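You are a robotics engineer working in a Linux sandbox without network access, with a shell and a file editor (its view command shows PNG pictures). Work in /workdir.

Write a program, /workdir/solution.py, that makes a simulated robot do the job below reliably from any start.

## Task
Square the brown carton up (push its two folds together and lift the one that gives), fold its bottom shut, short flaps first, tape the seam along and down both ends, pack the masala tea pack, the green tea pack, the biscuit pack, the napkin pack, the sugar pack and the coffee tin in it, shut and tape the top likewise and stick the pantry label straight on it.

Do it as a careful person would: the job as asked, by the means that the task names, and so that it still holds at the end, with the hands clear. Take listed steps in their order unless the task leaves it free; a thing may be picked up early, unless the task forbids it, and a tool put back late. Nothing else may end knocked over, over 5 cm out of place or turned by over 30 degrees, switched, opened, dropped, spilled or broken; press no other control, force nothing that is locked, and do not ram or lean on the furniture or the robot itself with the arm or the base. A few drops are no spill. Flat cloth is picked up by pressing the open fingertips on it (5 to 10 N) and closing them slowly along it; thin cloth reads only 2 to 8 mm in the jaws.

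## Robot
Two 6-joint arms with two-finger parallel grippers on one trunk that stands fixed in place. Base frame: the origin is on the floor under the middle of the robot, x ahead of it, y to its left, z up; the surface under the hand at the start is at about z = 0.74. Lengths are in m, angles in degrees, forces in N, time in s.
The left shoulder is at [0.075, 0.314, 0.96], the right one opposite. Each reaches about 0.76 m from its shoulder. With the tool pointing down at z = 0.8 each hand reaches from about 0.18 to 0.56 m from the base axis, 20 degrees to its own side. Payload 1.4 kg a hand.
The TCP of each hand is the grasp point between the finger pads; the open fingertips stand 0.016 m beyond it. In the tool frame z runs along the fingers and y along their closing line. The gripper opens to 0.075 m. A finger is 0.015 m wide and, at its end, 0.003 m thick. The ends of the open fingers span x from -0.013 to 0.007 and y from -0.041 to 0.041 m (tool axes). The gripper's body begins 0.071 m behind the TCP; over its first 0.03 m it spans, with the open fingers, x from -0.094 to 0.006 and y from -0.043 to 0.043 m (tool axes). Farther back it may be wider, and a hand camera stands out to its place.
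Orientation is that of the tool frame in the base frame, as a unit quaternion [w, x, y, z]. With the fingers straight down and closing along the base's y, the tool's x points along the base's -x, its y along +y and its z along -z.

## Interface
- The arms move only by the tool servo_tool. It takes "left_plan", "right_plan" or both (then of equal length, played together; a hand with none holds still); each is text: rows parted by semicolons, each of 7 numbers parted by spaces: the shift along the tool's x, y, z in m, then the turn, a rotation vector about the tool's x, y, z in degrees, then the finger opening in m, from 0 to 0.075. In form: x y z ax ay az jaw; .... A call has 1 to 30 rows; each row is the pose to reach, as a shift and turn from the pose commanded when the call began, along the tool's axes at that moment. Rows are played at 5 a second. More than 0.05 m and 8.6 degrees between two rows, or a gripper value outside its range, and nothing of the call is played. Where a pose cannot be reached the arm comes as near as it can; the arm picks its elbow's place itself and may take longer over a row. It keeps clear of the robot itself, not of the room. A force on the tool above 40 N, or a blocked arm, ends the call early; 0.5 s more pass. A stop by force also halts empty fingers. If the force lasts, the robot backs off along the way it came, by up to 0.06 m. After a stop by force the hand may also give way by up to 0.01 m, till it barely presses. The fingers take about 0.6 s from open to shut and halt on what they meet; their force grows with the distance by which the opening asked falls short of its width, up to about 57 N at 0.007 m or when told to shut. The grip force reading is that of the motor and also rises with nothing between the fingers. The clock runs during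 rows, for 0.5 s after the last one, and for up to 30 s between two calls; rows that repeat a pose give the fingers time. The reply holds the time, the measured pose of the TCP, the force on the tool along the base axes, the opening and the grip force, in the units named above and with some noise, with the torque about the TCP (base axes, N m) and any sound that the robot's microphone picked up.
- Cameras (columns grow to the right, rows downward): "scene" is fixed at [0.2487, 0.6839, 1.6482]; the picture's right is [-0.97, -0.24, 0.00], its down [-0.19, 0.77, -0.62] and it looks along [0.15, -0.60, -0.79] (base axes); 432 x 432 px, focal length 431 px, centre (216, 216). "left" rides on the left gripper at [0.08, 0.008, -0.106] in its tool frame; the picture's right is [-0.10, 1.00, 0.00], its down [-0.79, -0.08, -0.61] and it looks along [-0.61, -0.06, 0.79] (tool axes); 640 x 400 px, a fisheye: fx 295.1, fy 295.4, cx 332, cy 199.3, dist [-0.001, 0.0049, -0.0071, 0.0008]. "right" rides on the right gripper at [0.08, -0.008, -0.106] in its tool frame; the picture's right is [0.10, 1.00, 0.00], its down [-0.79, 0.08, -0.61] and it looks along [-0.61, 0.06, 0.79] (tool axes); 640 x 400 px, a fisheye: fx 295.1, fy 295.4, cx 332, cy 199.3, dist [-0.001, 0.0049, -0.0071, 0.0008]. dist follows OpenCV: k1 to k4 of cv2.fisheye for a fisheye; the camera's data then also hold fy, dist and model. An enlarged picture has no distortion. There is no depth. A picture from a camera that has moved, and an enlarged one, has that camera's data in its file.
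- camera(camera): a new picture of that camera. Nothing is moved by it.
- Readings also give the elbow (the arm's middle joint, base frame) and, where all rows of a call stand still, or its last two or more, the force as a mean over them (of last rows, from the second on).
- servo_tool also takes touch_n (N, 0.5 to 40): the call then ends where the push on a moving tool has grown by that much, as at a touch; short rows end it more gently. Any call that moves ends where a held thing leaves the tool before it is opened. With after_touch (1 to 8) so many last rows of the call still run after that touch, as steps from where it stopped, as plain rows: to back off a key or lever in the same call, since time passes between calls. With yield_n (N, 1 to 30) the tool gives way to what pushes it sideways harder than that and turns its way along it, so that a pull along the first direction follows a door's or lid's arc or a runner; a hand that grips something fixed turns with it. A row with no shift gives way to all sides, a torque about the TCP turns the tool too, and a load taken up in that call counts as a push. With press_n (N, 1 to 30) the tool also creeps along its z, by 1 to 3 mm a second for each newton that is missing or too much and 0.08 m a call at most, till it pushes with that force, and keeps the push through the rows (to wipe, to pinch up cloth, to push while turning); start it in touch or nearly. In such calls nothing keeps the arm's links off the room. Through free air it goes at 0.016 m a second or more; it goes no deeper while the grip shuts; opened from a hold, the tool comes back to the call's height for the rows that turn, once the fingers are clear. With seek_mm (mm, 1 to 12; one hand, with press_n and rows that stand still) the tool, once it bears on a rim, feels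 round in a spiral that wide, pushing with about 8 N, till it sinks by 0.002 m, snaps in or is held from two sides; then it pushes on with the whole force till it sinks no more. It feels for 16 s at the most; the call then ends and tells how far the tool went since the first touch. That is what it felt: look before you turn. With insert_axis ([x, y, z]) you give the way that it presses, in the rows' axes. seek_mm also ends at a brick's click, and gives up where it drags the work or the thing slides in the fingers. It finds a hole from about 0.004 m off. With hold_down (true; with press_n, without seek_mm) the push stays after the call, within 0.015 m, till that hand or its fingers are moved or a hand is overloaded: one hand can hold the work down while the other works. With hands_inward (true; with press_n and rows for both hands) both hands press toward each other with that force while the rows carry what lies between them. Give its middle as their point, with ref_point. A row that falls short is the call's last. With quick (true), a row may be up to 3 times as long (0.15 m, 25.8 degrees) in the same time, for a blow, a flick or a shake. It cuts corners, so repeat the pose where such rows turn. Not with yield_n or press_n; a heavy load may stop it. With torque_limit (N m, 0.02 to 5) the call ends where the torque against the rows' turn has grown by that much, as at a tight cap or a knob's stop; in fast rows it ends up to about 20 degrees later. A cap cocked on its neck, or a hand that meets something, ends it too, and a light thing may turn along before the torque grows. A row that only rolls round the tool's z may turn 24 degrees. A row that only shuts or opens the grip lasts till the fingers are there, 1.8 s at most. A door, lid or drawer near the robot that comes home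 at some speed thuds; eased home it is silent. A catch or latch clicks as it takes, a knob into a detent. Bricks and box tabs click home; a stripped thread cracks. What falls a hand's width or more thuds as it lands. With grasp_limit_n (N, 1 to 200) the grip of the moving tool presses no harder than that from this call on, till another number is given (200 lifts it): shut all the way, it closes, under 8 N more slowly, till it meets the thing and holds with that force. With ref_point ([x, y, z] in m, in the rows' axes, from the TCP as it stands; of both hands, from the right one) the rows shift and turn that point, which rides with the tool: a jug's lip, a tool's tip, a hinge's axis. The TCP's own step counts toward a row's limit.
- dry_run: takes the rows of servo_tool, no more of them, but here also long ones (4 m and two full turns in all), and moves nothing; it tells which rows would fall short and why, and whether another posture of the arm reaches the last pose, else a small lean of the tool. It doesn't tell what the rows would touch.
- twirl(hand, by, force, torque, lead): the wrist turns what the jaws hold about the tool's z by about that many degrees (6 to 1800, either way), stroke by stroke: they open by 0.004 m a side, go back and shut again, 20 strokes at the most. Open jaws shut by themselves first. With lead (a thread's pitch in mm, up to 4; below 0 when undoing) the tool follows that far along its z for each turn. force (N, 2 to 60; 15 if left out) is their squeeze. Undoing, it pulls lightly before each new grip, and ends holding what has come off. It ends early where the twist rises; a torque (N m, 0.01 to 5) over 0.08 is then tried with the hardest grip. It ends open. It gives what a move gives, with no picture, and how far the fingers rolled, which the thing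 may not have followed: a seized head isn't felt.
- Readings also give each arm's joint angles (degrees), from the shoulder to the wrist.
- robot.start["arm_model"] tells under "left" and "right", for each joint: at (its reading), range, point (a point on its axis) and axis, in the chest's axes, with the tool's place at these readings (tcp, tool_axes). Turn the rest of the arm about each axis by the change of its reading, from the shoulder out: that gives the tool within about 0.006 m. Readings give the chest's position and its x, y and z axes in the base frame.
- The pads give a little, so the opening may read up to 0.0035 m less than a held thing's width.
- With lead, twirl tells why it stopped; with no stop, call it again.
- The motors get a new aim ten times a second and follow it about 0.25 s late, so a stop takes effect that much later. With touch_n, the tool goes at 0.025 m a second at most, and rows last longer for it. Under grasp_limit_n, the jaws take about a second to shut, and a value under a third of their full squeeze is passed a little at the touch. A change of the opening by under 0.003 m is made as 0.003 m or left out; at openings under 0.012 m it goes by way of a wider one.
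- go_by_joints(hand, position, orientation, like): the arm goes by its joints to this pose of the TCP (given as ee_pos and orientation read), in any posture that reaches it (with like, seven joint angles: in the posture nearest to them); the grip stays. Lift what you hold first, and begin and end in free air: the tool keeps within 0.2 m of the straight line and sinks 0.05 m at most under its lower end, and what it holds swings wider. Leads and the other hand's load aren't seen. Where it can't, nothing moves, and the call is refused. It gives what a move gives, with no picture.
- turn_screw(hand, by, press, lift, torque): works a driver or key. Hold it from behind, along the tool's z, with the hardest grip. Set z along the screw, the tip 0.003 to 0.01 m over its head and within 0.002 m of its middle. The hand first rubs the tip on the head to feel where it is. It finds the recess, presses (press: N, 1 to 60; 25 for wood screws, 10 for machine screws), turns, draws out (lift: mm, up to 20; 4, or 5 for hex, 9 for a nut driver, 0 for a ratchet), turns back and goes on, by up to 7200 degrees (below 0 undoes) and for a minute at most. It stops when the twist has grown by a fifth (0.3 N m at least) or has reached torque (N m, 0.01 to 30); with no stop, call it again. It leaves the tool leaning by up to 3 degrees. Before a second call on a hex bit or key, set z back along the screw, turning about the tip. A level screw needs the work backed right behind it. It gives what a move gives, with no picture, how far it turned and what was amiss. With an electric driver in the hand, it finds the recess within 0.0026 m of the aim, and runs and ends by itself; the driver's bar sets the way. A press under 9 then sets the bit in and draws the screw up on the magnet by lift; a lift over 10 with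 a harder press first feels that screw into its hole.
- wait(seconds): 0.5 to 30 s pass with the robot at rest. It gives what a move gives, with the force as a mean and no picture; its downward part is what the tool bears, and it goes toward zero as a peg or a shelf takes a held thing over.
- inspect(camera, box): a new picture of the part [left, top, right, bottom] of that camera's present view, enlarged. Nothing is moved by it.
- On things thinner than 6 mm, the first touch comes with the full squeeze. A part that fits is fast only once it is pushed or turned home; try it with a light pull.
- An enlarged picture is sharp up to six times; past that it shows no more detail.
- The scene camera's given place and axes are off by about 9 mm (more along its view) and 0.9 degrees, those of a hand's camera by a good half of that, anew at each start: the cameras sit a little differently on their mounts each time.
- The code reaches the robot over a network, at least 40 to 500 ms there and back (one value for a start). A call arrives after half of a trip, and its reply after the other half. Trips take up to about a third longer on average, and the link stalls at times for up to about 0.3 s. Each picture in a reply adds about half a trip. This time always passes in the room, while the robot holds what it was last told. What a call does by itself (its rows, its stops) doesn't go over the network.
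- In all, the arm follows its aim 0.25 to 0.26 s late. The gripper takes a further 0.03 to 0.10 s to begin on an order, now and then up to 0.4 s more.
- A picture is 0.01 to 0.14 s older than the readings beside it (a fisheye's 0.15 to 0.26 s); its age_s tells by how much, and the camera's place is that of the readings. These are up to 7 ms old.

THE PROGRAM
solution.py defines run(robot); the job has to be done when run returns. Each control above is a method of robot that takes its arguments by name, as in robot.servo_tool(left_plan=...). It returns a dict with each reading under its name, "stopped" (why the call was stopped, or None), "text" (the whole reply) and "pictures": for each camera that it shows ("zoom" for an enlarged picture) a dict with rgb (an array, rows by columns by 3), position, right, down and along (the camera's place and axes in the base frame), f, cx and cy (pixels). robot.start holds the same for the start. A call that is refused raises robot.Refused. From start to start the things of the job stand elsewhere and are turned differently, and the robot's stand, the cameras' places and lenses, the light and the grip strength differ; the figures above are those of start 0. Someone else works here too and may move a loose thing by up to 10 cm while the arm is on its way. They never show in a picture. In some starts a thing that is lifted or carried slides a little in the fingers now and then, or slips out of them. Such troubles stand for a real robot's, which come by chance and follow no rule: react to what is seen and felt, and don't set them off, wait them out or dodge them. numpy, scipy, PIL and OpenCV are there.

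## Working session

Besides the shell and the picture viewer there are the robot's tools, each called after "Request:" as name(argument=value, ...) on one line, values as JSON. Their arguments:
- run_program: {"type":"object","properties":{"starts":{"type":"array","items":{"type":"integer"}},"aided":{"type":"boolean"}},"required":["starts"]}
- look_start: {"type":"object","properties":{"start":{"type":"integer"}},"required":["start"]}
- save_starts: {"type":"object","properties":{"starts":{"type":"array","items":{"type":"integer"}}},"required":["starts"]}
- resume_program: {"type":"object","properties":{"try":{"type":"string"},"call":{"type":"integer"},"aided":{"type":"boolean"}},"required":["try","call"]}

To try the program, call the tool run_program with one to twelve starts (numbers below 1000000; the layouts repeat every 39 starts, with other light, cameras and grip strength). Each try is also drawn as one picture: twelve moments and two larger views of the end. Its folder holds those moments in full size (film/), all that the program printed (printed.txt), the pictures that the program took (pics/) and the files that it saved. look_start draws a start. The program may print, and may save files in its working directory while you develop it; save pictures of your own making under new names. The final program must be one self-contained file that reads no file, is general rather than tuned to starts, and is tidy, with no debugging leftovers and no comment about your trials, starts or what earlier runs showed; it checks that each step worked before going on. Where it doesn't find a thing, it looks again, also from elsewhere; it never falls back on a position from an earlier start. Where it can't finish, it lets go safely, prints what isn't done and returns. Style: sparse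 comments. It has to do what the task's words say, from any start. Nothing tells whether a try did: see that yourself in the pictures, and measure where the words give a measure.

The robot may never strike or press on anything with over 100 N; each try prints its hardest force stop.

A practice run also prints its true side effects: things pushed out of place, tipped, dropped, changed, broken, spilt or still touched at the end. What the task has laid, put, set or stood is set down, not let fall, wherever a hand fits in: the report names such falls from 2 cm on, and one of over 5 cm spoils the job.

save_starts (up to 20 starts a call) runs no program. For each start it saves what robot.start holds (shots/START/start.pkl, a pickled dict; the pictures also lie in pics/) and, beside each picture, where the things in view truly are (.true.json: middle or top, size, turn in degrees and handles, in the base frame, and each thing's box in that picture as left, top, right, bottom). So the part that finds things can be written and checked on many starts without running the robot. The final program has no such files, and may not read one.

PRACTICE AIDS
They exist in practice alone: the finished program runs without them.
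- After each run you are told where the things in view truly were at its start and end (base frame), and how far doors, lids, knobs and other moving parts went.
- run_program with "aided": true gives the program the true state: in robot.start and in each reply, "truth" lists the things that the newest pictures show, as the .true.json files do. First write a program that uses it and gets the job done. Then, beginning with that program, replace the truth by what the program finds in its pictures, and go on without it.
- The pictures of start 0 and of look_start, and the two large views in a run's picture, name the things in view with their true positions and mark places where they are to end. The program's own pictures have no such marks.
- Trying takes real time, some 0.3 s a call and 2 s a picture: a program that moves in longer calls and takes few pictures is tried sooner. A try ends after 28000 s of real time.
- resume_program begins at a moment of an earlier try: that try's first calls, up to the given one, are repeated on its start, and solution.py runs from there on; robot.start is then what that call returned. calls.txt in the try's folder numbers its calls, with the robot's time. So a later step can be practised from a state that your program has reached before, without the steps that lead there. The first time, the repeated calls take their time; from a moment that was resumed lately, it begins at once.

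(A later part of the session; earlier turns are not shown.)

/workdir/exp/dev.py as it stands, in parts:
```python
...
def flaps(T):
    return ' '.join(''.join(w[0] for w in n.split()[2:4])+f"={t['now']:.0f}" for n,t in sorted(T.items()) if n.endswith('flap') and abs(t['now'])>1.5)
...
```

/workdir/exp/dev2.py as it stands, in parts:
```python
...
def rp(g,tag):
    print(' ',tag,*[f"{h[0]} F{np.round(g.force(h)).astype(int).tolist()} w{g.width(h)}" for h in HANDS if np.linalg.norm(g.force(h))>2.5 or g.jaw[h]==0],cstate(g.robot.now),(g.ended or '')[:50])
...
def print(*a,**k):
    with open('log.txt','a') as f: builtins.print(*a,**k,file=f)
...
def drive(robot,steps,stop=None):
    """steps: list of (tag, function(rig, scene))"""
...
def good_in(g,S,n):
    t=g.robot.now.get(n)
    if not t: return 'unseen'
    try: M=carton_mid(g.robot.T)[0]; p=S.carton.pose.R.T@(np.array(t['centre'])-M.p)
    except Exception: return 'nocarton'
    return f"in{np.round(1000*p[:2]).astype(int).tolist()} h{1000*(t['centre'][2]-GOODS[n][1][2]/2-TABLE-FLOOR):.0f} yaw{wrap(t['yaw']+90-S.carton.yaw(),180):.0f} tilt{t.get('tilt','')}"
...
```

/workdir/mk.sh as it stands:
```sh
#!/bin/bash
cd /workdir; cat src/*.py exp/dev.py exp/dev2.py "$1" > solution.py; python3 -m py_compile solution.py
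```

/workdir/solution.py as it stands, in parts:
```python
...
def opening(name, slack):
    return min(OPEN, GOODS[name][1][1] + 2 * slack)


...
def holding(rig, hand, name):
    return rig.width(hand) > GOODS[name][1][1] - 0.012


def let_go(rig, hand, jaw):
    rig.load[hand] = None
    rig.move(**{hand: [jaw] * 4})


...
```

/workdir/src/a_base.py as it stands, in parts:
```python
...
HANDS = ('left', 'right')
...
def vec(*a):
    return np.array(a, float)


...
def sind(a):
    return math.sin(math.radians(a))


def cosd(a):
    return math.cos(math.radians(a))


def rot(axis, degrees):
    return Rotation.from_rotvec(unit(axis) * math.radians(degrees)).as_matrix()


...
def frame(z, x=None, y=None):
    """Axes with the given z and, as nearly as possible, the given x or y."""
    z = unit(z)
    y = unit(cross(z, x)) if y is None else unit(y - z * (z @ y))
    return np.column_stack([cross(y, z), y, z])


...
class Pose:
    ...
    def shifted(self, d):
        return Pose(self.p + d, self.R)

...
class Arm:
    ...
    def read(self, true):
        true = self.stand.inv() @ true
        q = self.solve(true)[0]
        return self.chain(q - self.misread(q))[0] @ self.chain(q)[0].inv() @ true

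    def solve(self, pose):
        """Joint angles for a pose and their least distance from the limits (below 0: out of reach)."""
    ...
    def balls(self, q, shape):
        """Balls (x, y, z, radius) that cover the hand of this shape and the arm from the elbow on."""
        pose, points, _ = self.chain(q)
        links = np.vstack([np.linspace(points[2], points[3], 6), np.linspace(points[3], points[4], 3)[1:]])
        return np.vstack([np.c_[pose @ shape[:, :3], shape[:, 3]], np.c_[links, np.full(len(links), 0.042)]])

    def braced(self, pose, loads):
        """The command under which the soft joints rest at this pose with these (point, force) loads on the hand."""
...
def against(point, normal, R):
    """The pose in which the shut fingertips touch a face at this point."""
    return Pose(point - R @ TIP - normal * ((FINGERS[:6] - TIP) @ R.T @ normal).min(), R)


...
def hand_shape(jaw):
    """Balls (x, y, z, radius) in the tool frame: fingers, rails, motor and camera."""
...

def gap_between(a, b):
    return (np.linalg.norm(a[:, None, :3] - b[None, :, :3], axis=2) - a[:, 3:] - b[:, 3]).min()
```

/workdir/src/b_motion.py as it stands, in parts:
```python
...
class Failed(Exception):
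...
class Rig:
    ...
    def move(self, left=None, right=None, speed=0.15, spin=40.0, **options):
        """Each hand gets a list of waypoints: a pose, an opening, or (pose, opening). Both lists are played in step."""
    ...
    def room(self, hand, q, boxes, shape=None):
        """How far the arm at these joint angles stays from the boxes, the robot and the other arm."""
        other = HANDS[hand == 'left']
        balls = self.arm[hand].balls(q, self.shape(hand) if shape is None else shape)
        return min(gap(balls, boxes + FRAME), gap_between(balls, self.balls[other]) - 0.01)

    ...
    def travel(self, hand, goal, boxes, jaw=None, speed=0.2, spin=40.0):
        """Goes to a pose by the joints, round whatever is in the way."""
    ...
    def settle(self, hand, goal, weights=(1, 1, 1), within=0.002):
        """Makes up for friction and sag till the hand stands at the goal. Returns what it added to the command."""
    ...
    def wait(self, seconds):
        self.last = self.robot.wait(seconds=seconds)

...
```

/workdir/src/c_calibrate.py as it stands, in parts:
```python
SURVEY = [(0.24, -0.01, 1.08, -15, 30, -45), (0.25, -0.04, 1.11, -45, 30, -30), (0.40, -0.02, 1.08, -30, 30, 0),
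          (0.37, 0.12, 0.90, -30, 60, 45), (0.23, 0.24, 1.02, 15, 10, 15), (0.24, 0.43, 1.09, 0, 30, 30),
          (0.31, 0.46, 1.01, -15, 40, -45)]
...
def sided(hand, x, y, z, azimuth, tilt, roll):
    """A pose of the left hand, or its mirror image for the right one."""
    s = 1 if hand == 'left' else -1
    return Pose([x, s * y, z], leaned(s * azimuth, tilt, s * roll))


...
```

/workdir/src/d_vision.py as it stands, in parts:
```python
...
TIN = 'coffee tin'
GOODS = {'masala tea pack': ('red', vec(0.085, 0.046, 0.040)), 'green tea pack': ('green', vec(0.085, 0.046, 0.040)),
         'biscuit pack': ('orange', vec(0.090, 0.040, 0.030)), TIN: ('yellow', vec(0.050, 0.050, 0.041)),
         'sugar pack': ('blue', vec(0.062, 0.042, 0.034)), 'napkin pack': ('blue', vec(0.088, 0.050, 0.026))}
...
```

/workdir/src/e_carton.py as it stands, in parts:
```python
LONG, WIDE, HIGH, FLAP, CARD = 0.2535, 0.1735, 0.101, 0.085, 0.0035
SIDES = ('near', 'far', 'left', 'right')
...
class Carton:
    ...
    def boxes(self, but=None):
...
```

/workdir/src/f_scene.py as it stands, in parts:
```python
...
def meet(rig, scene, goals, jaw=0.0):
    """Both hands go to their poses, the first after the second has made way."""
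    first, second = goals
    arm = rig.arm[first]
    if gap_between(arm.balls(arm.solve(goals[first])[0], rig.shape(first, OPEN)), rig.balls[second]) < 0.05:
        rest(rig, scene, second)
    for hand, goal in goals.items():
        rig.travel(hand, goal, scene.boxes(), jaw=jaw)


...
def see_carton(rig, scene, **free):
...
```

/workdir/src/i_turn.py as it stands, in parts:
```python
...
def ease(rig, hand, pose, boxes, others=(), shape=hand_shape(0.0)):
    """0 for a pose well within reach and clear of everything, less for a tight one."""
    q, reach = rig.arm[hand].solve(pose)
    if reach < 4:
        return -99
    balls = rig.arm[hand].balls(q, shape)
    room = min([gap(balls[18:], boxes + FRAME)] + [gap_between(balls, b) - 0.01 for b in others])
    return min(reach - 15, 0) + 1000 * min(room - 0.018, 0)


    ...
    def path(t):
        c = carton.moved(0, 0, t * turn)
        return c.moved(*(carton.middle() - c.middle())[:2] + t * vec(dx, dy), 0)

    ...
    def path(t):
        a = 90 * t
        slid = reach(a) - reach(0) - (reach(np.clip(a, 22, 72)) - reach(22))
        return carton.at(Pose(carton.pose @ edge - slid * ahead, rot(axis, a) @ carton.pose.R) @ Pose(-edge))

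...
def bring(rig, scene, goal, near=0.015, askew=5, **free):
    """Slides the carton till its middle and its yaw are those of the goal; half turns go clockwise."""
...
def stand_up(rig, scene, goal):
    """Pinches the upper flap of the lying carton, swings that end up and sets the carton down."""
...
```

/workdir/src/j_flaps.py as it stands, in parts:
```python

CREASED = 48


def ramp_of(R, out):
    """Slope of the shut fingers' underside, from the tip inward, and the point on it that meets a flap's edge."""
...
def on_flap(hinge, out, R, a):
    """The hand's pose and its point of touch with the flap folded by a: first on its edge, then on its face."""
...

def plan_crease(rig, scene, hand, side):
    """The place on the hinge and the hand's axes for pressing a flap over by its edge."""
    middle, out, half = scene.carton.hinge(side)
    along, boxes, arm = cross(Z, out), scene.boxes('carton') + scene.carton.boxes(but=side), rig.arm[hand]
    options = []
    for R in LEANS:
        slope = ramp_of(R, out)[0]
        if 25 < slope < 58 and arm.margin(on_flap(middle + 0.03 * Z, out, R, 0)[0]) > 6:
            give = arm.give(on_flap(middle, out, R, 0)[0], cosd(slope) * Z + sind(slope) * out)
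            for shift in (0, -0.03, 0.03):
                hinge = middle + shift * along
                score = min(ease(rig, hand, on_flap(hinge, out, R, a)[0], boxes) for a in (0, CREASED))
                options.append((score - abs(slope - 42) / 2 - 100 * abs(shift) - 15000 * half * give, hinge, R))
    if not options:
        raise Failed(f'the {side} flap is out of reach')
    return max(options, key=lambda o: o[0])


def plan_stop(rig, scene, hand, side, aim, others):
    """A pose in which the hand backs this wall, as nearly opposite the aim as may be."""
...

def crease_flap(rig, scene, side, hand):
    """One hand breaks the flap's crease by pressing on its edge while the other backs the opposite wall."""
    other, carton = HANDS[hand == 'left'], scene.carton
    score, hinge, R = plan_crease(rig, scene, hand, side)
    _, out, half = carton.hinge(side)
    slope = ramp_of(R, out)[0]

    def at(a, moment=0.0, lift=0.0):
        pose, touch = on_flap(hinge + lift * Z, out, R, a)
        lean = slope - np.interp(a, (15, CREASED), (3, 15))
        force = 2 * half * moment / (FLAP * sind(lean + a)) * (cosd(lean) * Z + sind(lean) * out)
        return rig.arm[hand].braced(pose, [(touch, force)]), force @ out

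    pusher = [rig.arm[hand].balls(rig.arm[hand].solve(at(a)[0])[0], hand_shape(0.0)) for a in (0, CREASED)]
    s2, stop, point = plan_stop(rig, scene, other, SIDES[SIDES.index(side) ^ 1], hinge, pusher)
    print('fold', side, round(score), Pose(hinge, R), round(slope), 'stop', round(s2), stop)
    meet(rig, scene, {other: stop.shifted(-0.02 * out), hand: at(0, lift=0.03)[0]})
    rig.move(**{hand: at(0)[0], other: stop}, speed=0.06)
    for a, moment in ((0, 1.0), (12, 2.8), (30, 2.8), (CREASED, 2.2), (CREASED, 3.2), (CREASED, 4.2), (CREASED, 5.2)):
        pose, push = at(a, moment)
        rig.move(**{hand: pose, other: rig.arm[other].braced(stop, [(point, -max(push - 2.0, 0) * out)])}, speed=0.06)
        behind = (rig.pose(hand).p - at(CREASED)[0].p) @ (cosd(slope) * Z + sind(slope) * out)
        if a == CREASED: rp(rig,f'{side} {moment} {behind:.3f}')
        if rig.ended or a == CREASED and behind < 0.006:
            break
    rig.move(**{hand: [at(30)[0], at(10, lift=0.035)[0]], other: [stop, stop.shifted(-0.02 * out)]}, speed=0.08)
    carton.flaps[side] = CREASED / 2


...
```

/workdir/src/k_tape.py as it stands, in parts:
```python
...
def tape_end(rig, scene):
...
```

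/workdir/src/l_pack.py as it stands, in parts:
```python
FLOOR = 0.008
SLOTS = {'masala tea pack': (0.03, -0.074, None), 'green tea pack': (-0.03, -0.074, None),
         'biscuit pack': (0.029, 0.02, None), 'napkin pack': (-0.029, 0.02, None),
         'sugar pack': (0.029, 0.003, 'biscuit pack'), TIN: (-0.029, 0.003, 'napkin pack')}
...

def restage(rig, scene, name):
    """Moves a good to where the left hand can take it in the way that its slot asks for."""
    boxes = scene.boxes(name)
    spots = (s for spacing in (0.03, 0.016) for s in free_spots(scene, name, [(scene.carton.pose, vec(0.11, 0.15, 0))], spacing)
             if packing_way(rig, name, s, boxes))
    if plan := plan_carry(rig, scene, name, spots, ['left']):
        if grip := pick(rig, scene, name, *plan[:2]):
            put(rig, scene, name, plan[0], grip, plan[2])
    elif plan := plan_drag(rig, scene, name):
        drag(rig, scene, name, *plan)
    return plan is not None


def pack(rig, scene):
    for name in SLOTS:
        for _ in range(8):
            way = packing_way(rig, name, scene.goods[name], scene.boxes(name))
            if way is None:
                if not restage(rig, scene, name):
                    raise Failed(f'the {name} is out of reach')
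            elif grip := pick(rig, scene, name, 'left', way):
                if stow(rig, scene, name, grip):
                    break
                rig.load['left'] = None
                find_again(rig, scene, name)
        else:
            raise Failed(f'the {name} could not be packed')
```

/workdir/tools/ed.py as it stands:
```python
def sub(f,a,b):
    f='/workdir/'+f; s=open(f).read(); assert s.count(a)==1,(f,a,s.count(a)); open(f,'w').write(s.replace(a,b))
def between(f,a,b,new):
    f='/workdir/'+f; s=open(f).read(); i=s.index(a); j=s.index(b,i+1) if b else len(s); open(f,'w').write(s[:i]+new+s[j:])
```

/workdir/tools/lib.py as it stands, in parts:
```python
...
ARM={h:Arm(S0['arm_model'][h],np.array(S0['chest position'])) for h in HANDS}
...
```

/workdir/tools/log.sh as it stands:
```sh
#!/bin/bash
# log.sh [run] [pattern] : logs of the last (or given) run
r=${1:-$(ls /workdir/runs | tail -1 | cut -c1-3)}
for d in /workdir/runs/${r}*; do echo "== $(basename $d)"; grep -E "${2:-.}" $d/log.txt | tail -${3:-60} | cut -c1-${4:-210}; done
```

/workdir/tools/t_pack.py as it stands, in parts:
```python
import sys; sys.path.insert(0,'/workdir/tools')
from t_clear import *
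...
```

```bash
cd /workdir && tools/log.sh "" . 80 260
```

```text
== 088_start22
resume (np.float64(0.00010000000000001674), '086_start22', 'upright')
t1097 c507 see_carton q0.90 at [0.343, 0.048, 0.792] yaw -5.2 err [-9, -2, 1] -0.9 skew 0.0/1.6 [0, 0, 0, 0] rb=90 
{'name': 'sugar pack', 'centre': [0.415, 0.375, 0.757], 'size': [0.062, 0.042, 0.034], 'yaw': -99.0, 'tilt': 0, 'foot_top_z': [0.74, 0.774]}
t1107 c510 see_good mas True err [-14, 0] 0.1 
t1116 c515 pick mas left (-10, 0.0, 0) True w 0.0451 inhand [-16, -4, 12] believed [-3, 0, 14] 
t1126 c521 put mas True [0.25, 0.28, 0.76] err [-12, 0] 0.0 
t1136 c524 see_good mas True err [-12, -3] -1.0 
t1145 c529 pick mas left (25, -0.023, 0) True w 0.0451 inhand [-20, 13, 22] believed [-24, 0, 23] 
  over [ 0.001 -0.    -0.002] in[35, -71] h48 yaw0 tilt4 l F[-2, 2, -1] w0.0451 M [0.352, 0.049, 0.792] rv [125, -5, 125] th 88 bb=90 fb=90 lb=90 
  low [-0.001  0.001 -0.003] [-0.001  0.     0.002] in[32, -71] h2 yaw1 tilt3 l F[4, -3, -1] w0.0451 M [0.355, 0.048, 0.794] rv [126, -4, 125] th 88 bb=90 fb=90 lb=90 rb=90 
  set [ 0.001 -0.001 -0.   ] in[34, -72] h1 yaw0 tilt3 l F[0, 0, 0] w0.0451 M [0.355, 0.048, 0.794] rv [126, -4, 125] th 88 bb=90 fb=90 lb=90 rb=90 
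t1165 c538 stow mas True mas in[32, -71] h-1 yaw2 tilt0 
t1176 c541 see_good gre True err [-12, -1] 0.6 
t1184 c546 pick gre left (25, -0.023, 0) True w 0.0455 inhand [-30, -12, 27] believed [-27, 0, 25] 
  over [-0.003  0.001 -0.002] in[-30, -73] h48 yaw-1 tilt4 l F[5, -4, -1] w0.0455 M [0.359, 0.048, 0.792] rv [125, -4, 125] th 88 bb=90 fb=90 lb=90 
  low [-0.003  0.001 -0.002] [ 0.    -0.001  0.005] in[-31, -73] h6 yaw-1 tilt4 l F[0, 0, 0] w0.0455 M [0.358, 0.047, 0.793] rv [125, -5, 125] th 88 bb=90 fb=90 lb=90 rb=90 
  set [ 0.    -0.001  0.   ] in[-31, -73] h1 yaw-1 tilt4 l F[1, 2, 1] w0.0451 M [0.358, 0.047, 0.793] rv [125, -5, 125] th 88 bb=90 fb=90 lb=90 rb=90 
t1206 c554 stow gre True mas in[30, -72] h-1 yaw-1 tilt0 | gre in[-30, -72] h-1 yaw-2 tilt0 
t1216 c557 see_good bis True err [-14, -2] 0.3 
t1225 c562 pick bis left (-4, 0.012, 0) True w 0.0389 inhand [3, -11, 11] believed [9, 0, 10] 
  over [-0.002  0.003 -0.004] in[32, 24] h46 yaw0 tilt2 l F[2, -3, -1] w0.0389 M [0.354, 0.046, 0.794] rv [124, -6, 124] th 88 bb=90 fb=90 lb=90 rb=90 
  low [-0.008  0.009 -0.012] [ 0.009 -0.01   0.018] in[43, 13] h18 yaw-1 tilt4 l F[0, -2, 5] w0.0385 M [0.355, 0.046, 0.794] rv [125, -7, 123] th 88 bb=90 fb=90 lb=90 rb=90 
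  set [ 0.01  -0.016  0.017] in[37, 8] h19 yaw0 tilt4 l F[-1, 3, 4] w0.0385 M [0.37, 0.05, 0.794] rv [121, -13, 120] th 88 bb=90 fb=90 lb=90 rb=90 
t1249 c572 stow bis True mas in[18, -84] h-1 yaw-3 tilt0 | gre in[-39, -67] h-1 yaw-10 tilt0 | bis in[29, 5] h-2 yaw-2 tilt3 
t1257 c575 see_good nap True err [-3, -2] -3.5 
t1264 c579 pick nap left (20, 0.0, 12) True w 0.0462 inhand [-8, 1, 16] believed [-4, 0, 13] 
t1274 c586 put nap True [0.59, 0.29, 0.753] err [-8, 2] -1.0 
t1281 c589 see_good nap True err [-11, -9] -0.7 
t1292 c596 pick nap left (-4, 0.012, 0) True w 0.0437 inhand [25, 9, 14] believed [10, 0, 13] 
  over [-0.003  0.001 -0.005] in[-36, 21] h48 yaw-1 tilt4 l F[2, -1, 2] w0.0437 M [0.363, 0.053, 0.794] rv [122, -10, 122] th 88 bb=90 fb=90 ft=-2 lb=90 rb=90 
  low [-0.003  0.001 -0.005] [ 0.001 -0.001  0.005] in[-34, 21] h5 yaw0 tilt5 l F[0, 0, 1] w0.0437 M [0.362, 0.054, 0.794] rv [123, -9, 122] th 88 bb=90 fb=90 lb=90 rb=90 
  set [-0.001 -0.014  0.002] in[-35, 15] h1 yaw0 tilt4 l F[0, 2, 2] w0.0437 M [0.361, 0.043, 0.794] rv [122, -10, 122] th 88 bb=90 fb=90 lb=90 rb=90 
t1311 c604 stow nap True mas in[27, -82] h-1 yaw4 tilt0 | gre in[-31, -73] h-1 yaw-1 tilt0 | bis in[28, 8] h-2 yaw4 tilt3 | nap in[-30, 15] h-2 yaw4 tilt3 
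t1320 c607 see_good sug True err [-13, -4] 0.9 
t1329 c612 pick sug left (0, 0.005, 0) True w 0.0414 inhand [-4, -12, 12] believed [1, 0, 11] 
  over [ 0.002 -0.001 -0.001] in[34, 7] h47 yaw-1 tilt2 l F[-3, 2, -1] w0.0414 M [0.351, 0.043, 0.794] rv [124, -6, 124] th 88 bb=90 fb=90 lb=90 rb=90 
  low [ 0.001 -0.    -0.003] [ 0.    -0.     0.003] in[34, 7] h33 yaw-1 tilt2 l F[1, 0, -1] w0.0414 M [0.351, 0.043, 0.794] rv [124, -6, 124] th 88 bb=90 fb=90 lb=90 rb=90 
  set [ 0.    -0.    -0.001] in[34, 6] h29 yaw-1 tilt2 l F[-1, 2, 1] w0.0414 M [0.351, 0.043, 0.794] rv [124, -6, 124] th 88 bb=90 fb=90 lb=90 rb=90 
t1351 c621 stow sug True mas in[29, -81] h-1 yaw4 tilt0 | gre in[-29, -74] h-1 yaw0 tilt0 | bis in[29, 8] h-2 yaw5 tilt3 | nap in[-29, 16] h-2 yaw5 tilt3 | sug in[33, 7] h28 yaw1 tilt3 
t1361 c624 see_good cof True err [-11, -3] 0.0 
t1370 c630 pick cof left (-3, 0, 0) True w 0.0474 inhand [-6, -11, 11] believed [-3, 0, 11] 
  over [ 0.     0.    -0.004] in[-27, 9] h43 yaw-59 tilt4 l F[-2, 1, 0] w0.0474 M [0.354, 0.041, 0.794] rv [125, -5, 125] th 88 bb=90 fb=90 lb=90 rb=90 
  low [ 0.     0.    -0.004] [ 0.    -0.001  0.003] in[-26, 8] h30 yaw-59 tilt4 l F[1, -1, 1] w0.0474 M [0.354, 0.041, 0.794] rv [125, -5, 125] th 88 bb=90 fb=90 lb=90 rb=90 
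  set [ 0.    -0.001 -0.001] in[-27, 8] h26 yaw-59 tilt4 l F[-1, 2, 2] w0.0474 M [0.354, 0.041, 0.794] rv [125, -5, 125] th 88 bb=90 fb=90 lb=90 rb=90 
t1390 c638 stow cof True mas in[30, -81] h-1 yaw4 tilt0 | gre in[-29, -74] h-1 yaw-1 tilt0 | bis in[30, 8] h-2 yaw5 tilt3 | nap in[-28, 16] h-2 yaw5 tilt3 | sug in[33, 6] h28 yaw1 tilt3 | cof in[-26, 7] h24 yaw-59 tilt3 
[packed call 639 t=1391 real 218]
```

```bash
cd /workdir && python - <<'E'
import sys; sys.path.insert(0,'/workdir/tools')
from ed import *
between('src/l_pack.py',"SLOTS = ","def restage",'''SLOTS = {'masala tea pack': (0.03, -0.072, -0.01, None), 'green tea pack': (-0.03, -0.072, -0.01, None),
         'biscuit pack': (0.028, 0.017, -0.011, None), 'napkin pack': (-0.029, 0.017, -0.011, None),
         'sugar pack': (0.028, 0.002, 0, 'biscuit pack'), TIN: (-0.029, 0.002, 0, 'napkin pack')}


def slot_of(carton, name):
    """Where a good is let down, before it is slid to the right. The left end stays free for its flap."""
    x, y, _, under = SLOTS[name]
    height = FLOOR + GOODS[name][1][2] / 2 + (GOODS[under][1][2] if under else 0)
    return carton.pose @ Pose(vec(x, y, height - carton.depth), rot(Z, -90))


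def stow(rig, scene, name, grip):
    """Takes a good down the middle of the carton and sets it in its slot. False if it slipped out on the way."""
    x, y, slide, under = SLOTS[name]
    slot, (across, along, _) = slot_of(scene.carton, name), scene.carton.pose.R.T
    at = slot.shifted(0.002 * Z) @ Pose(0 * Z, rot(X, -240 * x)) @ grip
    over = at.shifted((0.018 if under else 0.046) * Z)
    entry = (slot @ grip).shifted(-x * across + 0.012 * (y < 0) * along)
    entry.p[2] = scene.carton.pose.p[2] + 0.05
    rig.travel('left', entry, scene.boxes(name), speed=0.12, spin=30)
    if not holding(rig, 'left', name):
        return False
    rig.move(left=[over.shifted(0.012 * Z - 0.2 * x * across), over], speed=0.08)
    trim = rig.settle('left', over); rp(rig,f'over {trim.round(3)} {good_in(rig,scene,name)}')
    for dodge in (0 * Z, -0.2 * x * across + 0.005 * along, -0.2 * x * across - 0.006 * along, 0.012 * along):
        rig.move(left=[over.shifted(trim + dodge), at.shifted(trim + dodge)], speed=0.05); rp(rig,f'low {(rig.pose("left").p-at.p).round(3)} {good_in(rig,scene,name)}')
        if rig.pose('left').p[2] < at.p[2] + 0.009:
            break
    trim = trim + slide * along
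    rig.move(left=[at.shifted(trim + 0.002 * Z), at.shifted(trim - 0.005 * Z)], speed=0.04); rp(rig,f'set {(rig.pose("left").p-at.p).round(3)} {good_in(rig,scene,name)}')
    held = holding(rig, 'left', name)
    let_go(rig, 'left', opening(name, 0.004))
    rig.move(left=[over.shifted(trim + 0.012 * Z), entry], speed=0.08)
    scene.goods[name] = slot.shifted(slide * along)
    return held


''')
sub('src/l_pack.py',"""        else:
            raise Failed(f'the {name} could not be packed')
""","""        else:
            raise Failed(f'the {name} could not be packed')
        see_carton(rig, scene)
""")
between('src/j_flaps.py',"def crease_flap",None,'''def crease_flap(rig, scene, side, hand, backed=True):
    """One hand breaks the flap's crease by pressing on its edge while the other backs the opposite wall."""
    other, carton = HANDS[hand == 'left'], scene.carton
    score, hinge, R = plan_crease(rig, scene, hand, side, [] if backed else [rig.balls[other]])
    _, out, half = carton.hinge(side)
    slope = ramp_of(R, out)[0]

    def at(a, moment=0.0, lift=0.0):
        pose, touch = on_flap(hinge + lift * Z, out, R, a)
        lean = slope - np.interp(a, (15, CREASED), (3, 15))
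        force = 2 * half * moment / (FLAP * sind(lean + a)) * (cosd(lean) * Z + sind(lean) * out)
        return rig.arm[hand].braced(pose, [(touch, force)]), force @ out

    def backing(push=0.0, away=0.0):
        return {other: rig.arm[other].braced(stop.shifted(-away * out), [(point, -max(push - 2.0, 0) * out)])} if backed else {}

    print('fold', side, round(score), Pose(hinge, R), round(slope))
    if backed:
        pusher = [rig.arm[hand].balls(rig.arm[hand].solve(at(a)[0])[0], hand_shape(0.0)) for a in (0, CREASED)]
        s2, stop, point = plan_stop(rig, scene, other, SIDES[SIDES.index(side) ^ 1], hinge, pusher); print('stop', round(s2), stop)
        meet(rig, scene, backing(away=0.02) | {hand: at(0, lift=0.03)[0]})
    else:
        rig.travel(hand, at(0, lift=0.03)[0], scene.boxes(), jaw=0.0)
    rig.move(**{hand: at(0)[0]}, **backing(), speed=0.06)
    for a, moment in ((0, 1.0), (12, 2.8), (30, 2.8), (CREASED, 2.2), (CREASED, 3.2), (CREASED, 4.2), (CREASED, 5.2)):
        pose, push = at(a, moment)
        rig.move(**{hand: pose}, **backing(push), speed=0.06)
        behind = (rig.pose(hand).p - at(CREASED)[0].p) @ (cosd(slope) * Z + sind(slope) * out)
        if a == CREASED or not backed: rp(rig,f'{side} {moment} {behind:.3f}')
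        if rig.ended or a == CREASED and behind < 0.006:
            break
    rig.move(**{hand: [at(30)[0], at(10, lift=0.035)[0]]}, **{h: [p, backing(away=0.02)[h]] for h, p in backing().items()}, speed=0.08)
    carton.flaps[side] = CREASED / 2


def leaning(carton, hand, tilt, lean):
    """Fingers closing across the carton, the hand tilted to its own side and leaning toward the robot."""
    s = 1 if hand == 'left' else -1
    return carton.pose.R @ rot(Y, -lean) @ rot(X, -s * tilt) @ frame(-Z, x=s * Y)


def pressing(rig, carton, hand, side, a, moment=0.0, lift=0.0, shift=0.0, lean=12):
    """The command with which a hand holds a flap at this angle against this moment for each metre of its crease."""
    middle, out, half = carton.hinge(side)
    short = side in ('left', 'right')
    middle = middle + carton.pose.R @ vec(shift, 0 if short else 0.045 if hand == 'left' else -0.045, 0)
    up, face = cosd(a) * Z - sind(a) * out, sind(a) * Z + cosd(a) * out
    touch = middle + 0.064 * up + CARD / 2 * face + lift * Z
    pose = against(touch, face, leaning(carton, hand, 30 if short else 42, lean))
    return rig.arm[hand].braced(pose, [(touch, 2 * half * moment / 0.064 * face)])


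def press_flaps(rig, scene, jobs, hold):
    """The hands press creased flaps down, each (side, angle), and keep them there till the folds have set."""
    carton = scene.carton

    def both(*steps, speed=0.06):
        return rig.move(**{h: [pressing(rig, carton, h, side, min(a, end - back), *more) for a, back, *more in steps]
                           for h, (side, end) in jobs.items()}, speed=speed)

    first = max(min(carton.flaps[side] for side, _ in jobs.values()) - 24, 0)
    starts = {h: pressing(rig, carton, h, side, first, 0, 0.01) for h, (side, _) in jobs.items()}
    if len(jobs) == 2:
        meet(rig, scene, starts)
    else:
        rig.travel(*starts.popitem(), scene.boxes(), jaw=0.0)
    both(*[(a, 0, np.interp(a, (25, 60), (0.3, 1.5))) for a in (25, 45, 65, 90, 115, 160) if a > first])
    rig.wait(hold)
    rp(rig,f'held {jobs} {hold} lag {[round(1000*(rig.pose(h).p-pressing(rig,carton,h,*j).p)[2]) for h,j in jobs.items()]}')
    both((160, 25), (160, 50), (45, 0, 0, 0.01), (30, 0, 0, 0.04), speed=0.08); rp(rig,'rest')
    carton.flaps.update({side: 0.6 * end for side, end in jobs.values()})


def fold_pair(rig, scene, jobs):
    """Creases two opposite flaps and presses them till they keep half of their fold or more."""
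    sides = [side for side, _ in jobs.values()]
    for more in (0, 3, 6):
        for hand in sorted(jobs, key=lambda hand: jobs[hand][0] != 'far'):
            for _ in range(3):
                if scene.carton.flaps[jobs[hand][0]] < 16:
                    crease_flap(rig, scene, jobs[hand][0], hand)
                    see_carton(rig, scene, flaps=sides)
            if scene.carton.flaps[jobs[hand][0]] < 16:
                raise Failed(f'the {jobs[hand][0]} flap could not be creased')
        press_flaps(rig, scene, {hand: (side, end + more) for hand, (side, end) in jobs.items()}, 25)
        scene.carton.skew = 0.0
        see_carton(rig, scene, flaps=sides)
        if all(scene.carton.flaps[side] > 0.72 * end - 22.5 for side, end in jobs.values()):
            return bring(rig, scene, scene.bench, near=0.03, askew=8)
    raise Failed('the flaps do not stay folded')


def fold_far_over(rig, scene):
    """The goods keep the right flap from being folded far enough to stay flat, so a hand holds it till the far flap lies on it."""
    carton = scene.carton

    def pin(a, moment=0.0, lift=0.0):
        return pressing(rig, carton, 'right', 'right', a, moment, lift, -0.03, 0)

    meet(rig, scene, {'right': pin(60, 0, 0.01), 'left': sided('left', *SURVEY[-1])})
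    rig.move(right=[pin(80, 0.3), pin(100, 1.0), pin(OVER_GOODS, 1.5), pin(OVER_GOODS + 3, 3.0)], speed=0.06); rp(rig,'pinned')
    crease_flap(rig, scene, 'far', 'left', backed=False)
    press_flaps(rig, scene, {'left': ('far', SHUT)}, 25)
    rig.move(right=[pin(100), pin(80), pin(60, 0, 0.01)], speed=0.06); rp(rig,'unpinned')
    carton.flaps['right'] = 85
    see_carton(rig, scene, flaps=('near', 'far'))


def fold_bottom(rig, scene):
    fold_pair(rig, scene, {'left': ('left', DOUBLED), 'right': ('right', DOUBLED)})
    fold_pair(rig, scene, {'left': ('near', SHUT), 'right': ('far', SHUT)})


def fold_top(rig, scene):
    fold_pair(rig, scene, {'left': ('left', DOUBLED), 'right': ('right', OVER_GOODS)})
    for _ in range(3):
        if scene.carton.flaps['far'] < 40:
            fold_far_over(rig, scene)
    fold_pair(rig, scene, {'left': ('near', SHUT), 'right': ('far', SHUT)})
''')
sub('src/j_flaps.py',"CREASED = 48\n","CREASED, SHUT, OVER_GOODS, DOUBLED = 48, 94, 122, 145\n")
sub('src/j_flaps.py',"def plan_crease(rig, scene, hand, side):","def plan_crease(rig, scene, hand, side, others):")
sub('src/j_flaps.py',"on_flap(hinge, out, R, a)[0], boxes) for a in (0, CREASED))","on_flap(hinge, out, R, a)[0], boxes, others) for a in (0, CREASED))")
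E
cat > exp/e45.py <<'E'
def up(g,S):
    print(stand_up(g,S,S.bench)); see_carton(g,S,skews=(0,))
def strip(g,S):
    S.carton.skew=0.0; tape_end(g,S)
def shorts(g,S):
    see_carton(g,S); bring(g,S,S.bench,near=0.03,askew=8)
    fold_pair(g, S, {'left': ('left', DOUBLED), 'right': ('right', OVER_GOODS)})
def longs(g,S):
    fold_pair(g, S, {'left': ('near', SHUT), 'right': ('far', SHUT)})
def run(robot):
    drive(robot,[('room',make_room),('square',square_up),('stands',up),('flaps',fold_bottom),('strip1',strip),('half',half_turn),('strip2',strip),('upright',turn_upright),('packed',pack),('shorts',shorts),('far',fold_far_over),('longs',longs)])
E
./mk.sh exp/e45.py
```

```text
(no output)
```

Request:
resume_program(try="088_start22", call=639, aided=true)

```text
start 22: the program ran to its end; ended at 1661 s after 96 calls; force stops 0; side effects: none; picture: runs/089_start22/film.png
truly, at the start (base frame, m): masala tea pack middle [0.262, 0.278, 0.76], turned 20.0 degrees; brown carton inside top [0.37, 0.083, 0.828], turned -118.0 degrees; green tea pack middle [0.305, 0.399, 0.76], turned -102.0 degrees; biscuit pack middle [0.47, 0.269, 0.755], turned 77.0 degrees; napkin pack middle [0.578, 0.314, 0.753], turned 2.0 degrees; sugar pack middle [0.415, 0.375, 0.757], turned -99.0 degrees; coffee tin middle [0.554, 0.389, 0.76], turned 28.0 degrees; pantry label middle [0.66, -0.217, 0.815], turned -95.0 degrees; brown carton back bottom flap middle [0.248, -0.045, 0.752], turned to 0.0 degrees (shut 90.0, open 0.0); brown carton back wall middle [0.331, -0.088, 0.752], turned to 178.0 degrees (shut 90.0, open 0.0); brown carton front bottom flap middle [0.327, 0.106, 0.742], turned to 0.0 degrees (shut 90.0, open 0.0); brown carton left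 bottom flap middle [0.349, 0.139, 0.749], turned to 0.0 degrees (shut 90.0, open 0.0); brown carton back top flap middle [0.414, -0.132, 0.752], turned to 0.0 degrees (shut 90.0, open 0.0); brown carton left wall middle [0.429, 0.097, 0.749], turned to 2.0 degrees (shut 90.0, open 0.0); brown carton front top flap middle [0.493, 0.018, 0.742], turned to 0.0 degrees (shut 90.0, open 0.0); brown carton left top flap middle [0.508, 0.056, 0.749], turned to 0.0 degrees (shut 90.0, open 0.0)
truly, at the end (base frame, m): brown carton middle [0.252, -0.109, 0.792], turned 110.0 degrees; masala tea pack middle [0.388, -0.144, 0.767], turned 114.0 degrees; green tea pack middle [0.33, -0.156, 0.767], turned 109.0 degrees; biscuit pack middle [0.359, -0.06, 0.76], turned -66.0 degrees; napkin pack middle [0.301, -0.072, 0.759], turned 114.0 degrees; sugar pack middle [0.362, -0.06, 0.792], turned 110.0 degrees; coffee tin middle [0.306, -0.079, 0.792], turned -130.0 degrees; pantry label middle [0.66, -0.217, 0.815], turned -95.0 degrees; brown carton front top flap middle [0.251, -0.109, 0.886], turned to -1.1 degrees (shut 90.0, open 0.0); brown carton back top flap middle [0.399, -0.052, 0.883], turned to 21.9 degrees (shut 90.0, open 0.0); brown carton left top flap middle [0.36, -0.157, 0.847], turned to 79.5 degrees (shut 90.0, open 0.0); brown carton right top flap middle [0.306, 0.002, 0.84], turned to 89.1 degrees (shut 90.0, open 0.0); brown carton left wall middle [0.376, -0.197, 0.792], turned to 88.3 degrees (shut 90.0, open 0.0); brown carton back wall middle [0.414, -0.046, 0.792], turned to 91.7 degrees (shut 90.0, open 0.0); brown carton front bottom flap middle [0.293, -0.094, 0.742], turned to 90.0 degrees (shut 90.0, open 0.0); brown carton left bottom flap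 middle [0.36, -0.157, 0.745], turned to 89.7 degrees (shut 90.0, open 0.0)
truly, parts that move: brown carton back bottom flap turns from 90 (shut) to 0 (open) degrees: 0 at the start, 0 to 90 on the way, 90 at the end; brown carton back wall turns from 90 (shut) to 0 (open) degrees: 178 at the start, 91.6 to 178 on the way, 91.7 at the end; brown carton front bottom flap turns from 90 (shut) to 0 (open) degrees: 0 at the start, 0 to 90.2 on the way, 90 at the end; brown carton left bottom flap turns from 90 (shut) to 0 (open) degrees: 0 at the start, 0 to 89.9 on the way, 89.7 at the end; brown carton back top flap turns from 90 (shut) to 0 (open) degrees: 0 at the start, -1.1 to 47.8 on the way, 21.9 at the end; brown carton left wall turns from 90 (shut) to 0 (open) degrees: 2 at the start, 2 to 88.4 on the way, 88.3 at the end; brown carton front top flap turns from 90 (shut) to 0 (open) degrees: 0 at the start, -1.7 to 1.1 on the way, -1.1 at the end; brown carton left top flap turns from 90 (shut) to 0 (open) degrees: 0 at the start, -1.4 to 126.3 on the way, 79.5 at the end
FAILED longs Failed('the near flap could not be creased')
```

```bash
cd /workdir && tools/log.sh "" . 80 230
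```

```text
== 089_start22
resume (np.float64(0.00019999999999997797), '088_start22', 'packed')
t1401 c643 see_carton q0.79 at [0.344, 0.04, 0.792] yaw -6.0 err [-9, -1, 1] -0.9 skew 0.0/1.6 [0, 0, 0, 0] rb=90 
t1429 c652 see_carton q0.85 at [0.35, -0.032, 0.792] yaw 2.4 err [-10, -4, 0] 0.5 skew 0.0/1.7 [0, 0, 0, 0] lb=90 rb=90 
fold left -6 [0.3444, 0.0944, 0.843] x[-0.02, 1.0, 0.09] z[0.33, 0.09, -0.94] 43
stop 2 [0.3497, -0.175, 0.8333] x[-0.97, 0.26, -0.0] z[0.17, 0.62, -0.77]
  left 2.2 -0.002 l F[1, 3, 1] w0.0 r F[-2, 1, -1] w0.0 M [0.359, -0.032, 0.792] rv [-126, -2, -126] th 88 lb=90 rb=90 rt=43 
t1450 c664 see_carton q0.86 at [0.348, -0.034, 0.792] yaw 2.1 err [-12, -2, 1] 0.1 skew 0.0/1.7 [0, 0, 23, 1] lb=90 rt=19 
fold right -5 [0.3523, -0.1607, 0.843] x[-0.02, -1.0, 0.09] z[0.33, -0.09, -0.94] 42
stop 3 [0.3413, 0.1088, 0.8362] x[-0.5, -0.75, 0.43] z[0.0, -0.5, -0.87]
  right 2.2 -0.003 l F[0, 0, 2] w0.0 r F[0, -2, 4] w0.0 M [0.359, -0.032, 0.792] rv [-126, -3, -126] th 88 lb=90 lt=46 rt=19 
t1487 c677 see_carton q0.94 at [0.348, -0.034, 0.792] yaw 2.3 err [-12, -2, 1] 0.3 skew 0.0/1.7 [0, 0, 24, 24] lt=20 rt=19 
  held {'left': ('left', 145), 'right': ('right', 122)} 25 lag [2, -2] l F[0, -2, 4] w0.0 r F[-1, 1, 3] w0.0 M [0.36, -0.032, 0.791] rv [-126, -2, -126] th 88 lt=123 rt=147 
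  rest l F[-5, 1, -3] w0.0 r F[-1, 0, -2] w0.0 M [0.36, -0.032, 0.791] rv [-126, -2, -126] th 88 lt=74 rt=89 
t1536 c686 see_carton q0.90 at [0.347, -0.03, 0.792] yaw 1.0 err [-12, 2, 1] -1.1 skew 0.0/1.7 [0, 0, 87, 73] lb=90 lt=74 rt=89 
[shorts call 687 t=1538 real 99]
  pinned l F[0, 1, 0] w0.0 r F[-3, 1, 4] w0.0 M [0.358, -0.059, 0.792] rv [-124, -7, -124] th 88 lb=90 lt=126 rt=89 
fold far -19 [0.434, -0.0286, 0.843] x[-0.04, 0.75, -0.66] z[0.54, -0.54, -0.64] 41
  far 1.0 0.058 l F[2, 0, 6] w0.0 r F[0, 1, 2] w0.0 M [0.358, -0.059, 0.792] rv [-124, -7, -124] th 88 lb=90 lt=126 rt=89 
  far 2.8 0.043 l F[2, 2, 8] w0.0 r F[-1, 2, 2] w0.0 M [0.358, -0.059, 0.792] rv [-124, -7, -124] th 88 bt=12 lb=90 lt=126 rt=89 
  far 2.8 0.017 l F[2, -1, 8] w0.0 r F[-1, 2, 3] w0.0 M [0.358, -0.059, 0.792] rv [-124, -7, -124] th 88 bt=32 lb=90 lt=126 rt=89 
  far 2.2 -0.004 l F[3, -2, 5] w0.0 r F[-2, 2, 4] w0.0 M [0.358, -0.059, 0.792] rv [-124, -7, -124] th 88 bt=48 lb=90 lt=126 rt=89 
  held {'left': ('far', 94)} 25 lag [7] l F[-1, 5, 12] w0.0 r F[0, 0, 2] w0.0 M [0.333, -0.077, 0.792] rv [-117, -20, -117] th 88 bt=29 lb=90 lt=121 rt=89 
  rest l F[-1, 0, -1] w0.0 r F[-1, 1, 3] w0.0 M [0.333, -0.077, 0.792] rv [-117, -20, -117] th 88 bt=22 lb=90 lt=121 rt=89 
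  unpinned l F[-1, 0, -2] w0.0 r F[0, 0, -1] w0.0 M [0.333, -0.078, 0.792] rv [-117, -20, -117] th 88 bt=22 lb=90 lt=80 rt=89 
t1610 c707 see_carton q0.88 at [0.322, -0.078, 0.792] yaw 19.5 err [-11, 0, 1] -0.1 skew 0.0/1.7 [-1, 25, 87, 85] bt=22 lb=90 lt=80 rt=89 
[far call 708 t=1612 real 151]
fold near -11 [0.2402, -0.1066, 0.843] x[-0.97, -0.24, 0.09] z[0.0, -0.34, -0.94] 41
stop -15 [0.4129, -0.0496, 0.8364] x[-0.71, -0.7, -0.12] z[0.0, 0.17, -0.98]
STOP c710 ['crease_flap', 'meet', 'travel'] left hand out of reach, : row 7 (row 7: the arm would meet the other arm; short by 0.015 m and 7.0 degrees) [[64, 7, 92, 65, 91, 30]]
STOP c711 ['longs', 'fold_pair', 'crease_flap'] left hand out of reach, : row 1 (row 1: the arm would meet the other arm; short by 0.012 m and 5.0 degrees) [[64, 7, 92, 65, 91, 30], [32, 50, 65, 60, 82, -12]]
STOP c712 ['longs', 'fold_pair', 'crease_flap'] left hand out of reach, : row 1 (row 1: the arm would meet the other arm; short by 0.011 m and 5.0 degrees) [[64, 7, 92, 65, 91, 30], [32, 50, 65, 60, 82, -12]]
STOP c713 ['longs', 'fold_pair', 'crease_flap'] left hand out of reach, : row 1 (row 1: the arm would meet the other arm; short by 0.015 m and 6.0 degrees) [[64, 7, 92, 65, 91, 30], [32, 50, 65, 60, 82, -12]]
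t1627 c717 see_carton q0.87 at [0.321, -0.077, 0.792] yaw 19.3 err [-13, 0, 1] -0.3 skew 0.0/1.7 [-1, 25, 87, 85] bt=22 fb=90 lb=90 lt=80 rt=89 
fold near -11 [0.2387, -0.1058, 0.843] x[-0.97, -0.24, 0.09] z[0.0, -0.34, -0.94] 41
stop -14 [0.4117, -0.0493, 0.8364] x[-0.71, -0.7, -0.12] z[0.0, 0.17, -0.98]
STOP c719 ['crease_flap', 'meet', 'travel'] left hand out of reach, : row 6 (row 6: the arm would meet the other arm; short by 0.005 m and 2.0 degrees) [[59, 10, 89, 65, 80, 40]]
STOP c720 ['longs', 'fold_pair', 'crease_flap'] stopped in row 1 (left hand): the arm was blocked (arm near the other arm); the commanded pose is now the measured one [[59, 10, 89, 65, 79, 40], [32, 49, 66, 59, 81, -12]]
STOP c721 ['longs', 'fold_pair', 'crease_flap'] left hand out of reach, : row 1 (row 1: the arm would meet the other arm; short by 0.01 m and 3.0 degrees) [[59, 10, 90, 65, 80, 41], [33, 49, 66, 59, 81, -12]]
STOP c722 ['longs', 'fold_pair', 'crease_flap'] left hand out of reach, : row 1 (row 1: the arm would meet the other arm; short by 0.014 m and 4.0 degrees) [[59, 10, 89, 65, 80, 41], [33, 49, 67, 58, 81, -12]]
t1643 c726 see_carton q0.86 at [0.318, -0.076, 0.792] yaw 20.0 err [-16, 2, 1] 0.4 skew 0.0/1.7 [2, 23, 87, 85] bt=22 fb=90 lb=90 lt=80 rt=89 
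fold near -11 [0.236, -0.1055, 0.843] x[-0.97, -0.24, 0.09] z[0.0, -0.34, -0.94] 41
stop -16 [0.4083, -0.047, 0.8364] x[-0.71, -0.7, -0.12] z[0.0, 0.17, -0.98]
STOP c728 ['crease_flap', 'meet', 'travel'] left hand out of reach, : row 7 (row 7: the arm would meet the other arm; short by 0.01 m and 4.0 degrees) [[60, 8, 95, 63, 76, 43]]
STOP c729 ['longs', 'fold_pair', 'crease_flap'] left hand out of reach, : row 1 (row 1: the arm would meet the other arm; short by 0.011 m and 3.0 degrees) [[60, 8, 95, 63, 75, 44], [33, 49, 66, 59, 81, -11]]
STOP c730 ['longs', 'fold_pair', 'crease_flap'] left hand out of reach, : row 1 (row 1: the arm would meet the other arm; short by 0.009 m and 3.0 degrees) [[60, 8, 95, 63, 75, 44], [33, 49, 67, 59, 82, -11]]
STOP c731 ['longs', 'fold_pair', 'crease_flap'] left hand out of reach, : row 1 (row 1: the arm would meet the other arm; short by 0.014 m and 4.0 degrees) [[60, 8, 95, 63, 75, 44], [33, 48, 68, 58, 81, -11]]
t1660 c735 see_carton q0.86 at [0.319, -0.078, 0.792] yaw 19.1 err [-14, 0, 1] -0.4 skew 0.0/1.7 [1, 24, 87, 85] bt=22 fb=90 lb=90 lt=80 rt=89 
[('drive', 'f(g,S); mark(g,tag,S)'), ('longs', "fold_pair(g, S, {'left': ('near', SHUT), 'right': ('far', SH"), ('fold_pair', "raise Failed(f'the {jobs[hand][0]} flap could not be creased")] Failed('the near flap could not be crea
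```

```bash
cd /workdir && cat > /tmp/p3.py <<'E'
exec(open('/workdir/tools/lib.py').read())
for l,r in (([64,7,92,65,91,30],[32,50,65,60,82,-12]),([59,10,89,65,80,40],[32,49,66,59,81,-12]),([60,8,95,63,76,43],[33,49,66,59,81,-11])):
    a=ARM['left'].balls(vec(*l),hand_shape(0.)); b=ARM['right'].balls(vec(*r),hand_shape(0.))
    D=np.linalg.norm(a[:,None,:3]-b[None,:,:3],axis=2)-a[:,3:]-b[:,3]; i,j=np.unravel_index(D.argmin(),D.shape)
    print(round(1000*D.min()),i,j,len(a),a[i].round(3),b[j].round(3))
print(hand_shape(0.)[36:].round(3).tolist())
E
python /tmp/p3.py; grep -h "meet the other" runs/0[6-8]*/log.txt | grep -v 089 | cut -c1-260 | tail -5
```

```text
56 36 56 63 [ 0.228 -0.062  1.098  0.016] [ 0.29  -0.156  1.12   0.042]
42 36 57 63 [ 0.26  -0.063  1.098  0.016] [ 0.33  -0.131  1.114  0.042]
57 36 57 63 [ 0.243 -0.056  1.079  0.016] [ 0.327 -0.127  1.114  0.042]
[[-0.085, -0.034, -0.075, 0.016], [-0.085, 0.0, -0.075, 0.016], [-0.085, 0.034, -0.075, 0.016], [-0.06, -0.034, -0.075, 0.016], [-0.06, 0.0, -0.075, 0.016], [-0.06, 0.034, -0.075, 0.016], [-0.035, -0.034, -0.075, 0.016], [-0.035, 0.0, -0.075, 0.016], [-0.035, 0.034, -0.075, 0.016], [-0.009, -0.034, -0.075, 0.016], [-0.009, 0.0, -0.075, 0.016], [-0.009, 0.034, -0.075, 0.016], [-0.044, 0.0, -0.11, 0.032], [-0.044, 0.0, -0.14, 0.032], [-0.044, 0.0, -0.17, 0.032], [-0.044, 0.0, -0.195, 0.032], [0.02, 0.0, -0.115, 0.012], [0.05, 0.0, -0.125, 0.012], [0.085, 0.0, -0.12, 0.022]]
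STOP c722 ['longs', 'fold_pair', 'crease_flap'] left hand out of reach, : row 1 (row 1: the arm would meet the other arm; short by 0.014 m and 4.0 degrees) [[59, 10, 89, 65, 80, 41], [33, 49, 67, 58, 81, -12]]
STOP c728 ['crease_flap', 'meet', 'travel'] left hand out of reach, : row 7 (row 7: the arm would meet the other arm; short by 0.01 m and 4.0 degrees) [[60, 8, 95, 63, 76, 43]]
STOP c729 ['longs', 'fold_pair', 'crease_flap'] left hand out of reach, : row 1 (row 1: the arm would meet the other arm; short by 0.011 m and 3.0 degrees) [[60, 8, 95, 63, 75, 44], [33, 49, 66, 59, 81, -11]]
STOP c730 ['longs', 'fold_pair', 'crease_flap'] left hand out of reach, : row 1 (row 1: the arm would meet the other arm; short by 0.009 m and 3.0 degrees) [[60, 8, 95, 63, 75, 44], [33, 49, 67, 59, 82, -11]]
STOP c731 ['longs', 'fold_pair', 'crease_flap'] left hand out of reach, : row 1 (row 1: the arm would meet the other arm; short by 0.014 m and 4.0 degrees) [[60, 8, 95, 63, 75, 44], [33, 48, 68, 58, 81, -11]]
```

```bash
cd /workdir && python - <<'E'
import sys; sys.path.insert(0,'/workdir/tools')
from ed import *
sub('src/a_base.py','''def gap_between(a, b):
    return (np.linalg.norm(a[:, None, :3] - b[None, :, :3], axis=2) - a[:, 3:] - b[:, 3]).min()''','''def gap_between(a, b):
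    """The distance between the balls of two arms, less the berth that the robot keeps."""
    ra, rb = (c[:, 3] + np.minimum(1.3 * c[:, 3], 0.028) for c in (a, b))
    return (np.linalg.norm(a[:, None, :3] - b[None, :, :3], axis=2) - ra[:, None] - rb).min() - 0.005''')
sub('src/b_motion.py',"gap_between(balls, self.balls[other]) - 0.01)","gap_between(balls, self.balls[other]))")
sub('src/i_turn.py',"gap_between(balls, b) - 0.01 for b","gap_between(balls, b) for b")
sub('src/f_scene.py',"rig.balls[second]) < 0.05:","rig.balls[second]) < 0.03:")
sub('src/j_flaps.py','''    """One hand breaks the flap's crease by pressing on its edge while the other backs the opposite wall."""''','''    """One hand breaks the flap's crease by pressing on its edge. If the other backs the opposite wall, both let go at the end."""''')
sub('src/j_flaps.py','''    rig.move(**{hand: [at(30)[0], at(10, lift=0.035)[0]]}, **{h: [p, backing(away=0.02)[h]] for h, p in backing().items()}, speed=0.08)
    carton.flaps[side] = CREASED / 2
''','''    if backed:
        rig.move(**{hand: [at(30)[0], at(10, lift=0.035)[0]], other: [stop, stop.shifted(-0.02 * out)]}, speed=0.08)
    carton.flaps[side] = CREASED / 2
''')
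sub('src/j_flaps.py','''    first = max(min(carton.flaps[side] for side, _ in jobs.values()) - 24, 0)
    starts = {h: pressing(rig, carton, h, side, first, 0, 0.01) for h, (side, _) in jobs.items()}
    if len(jobs) == 2:
        meet(rig, scene, starts)
    else:
        rig.travel(*starts.popitem(), scene.boxes(), jaw=0.0)
''','''    if first is None:
        first = max(min(carton.flaps[side] for side, _ in jobs.values()) - 24, 0)
        meet(rig, scene, {h: pressing(rig, carton, h, side, first, 0, 0.01) for h, (side, _) in jobs.items()})
''')
sub('src/j_flaps.py',"def press_flaps(rig, scene, jobs, hold):","def press_flaps(rig, scene, jobs, first=None):")
sub('src/j_flaps.py',"    rig.wait(hold)\n    rp(rig,f'held {jobs} {hold} lag","    rig.wait(25)\n    rp(rig,f'held {jobs} lag")
sub('src/j_flaps.py',"in jobs.items()}, 25)","in jobs.items()})")
sub('src/j_flaps.py',"{'left': ('far', SHUT)}, 25)","{'left': ('far', SHUT)}, CREASED)")
sub('src/j_flaps.py',"pin(100, 1.0), pin(OVER_GOODS, 1.5), pin(OVER_GOODS + 3, 3.0)]","pin(102, 1.0)]")
sub('src/j_flaps.py',"[pin(100), pin(80), pin(60, 0, 0.01)]","[pin(80), pin(60, 0, 0.01)]")
sub('src/j_flaps.py',"""    see_carton(rig, scene, flaps=('near', 'far'))
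""","""    see_carton(rig, scene, flaps=('near', 'far'))
    bring(rig, scene, scene.bench, near=0.03, askew=8)
""")
E
./mk.sh exp/e45.py
```

```text
(no output)
```

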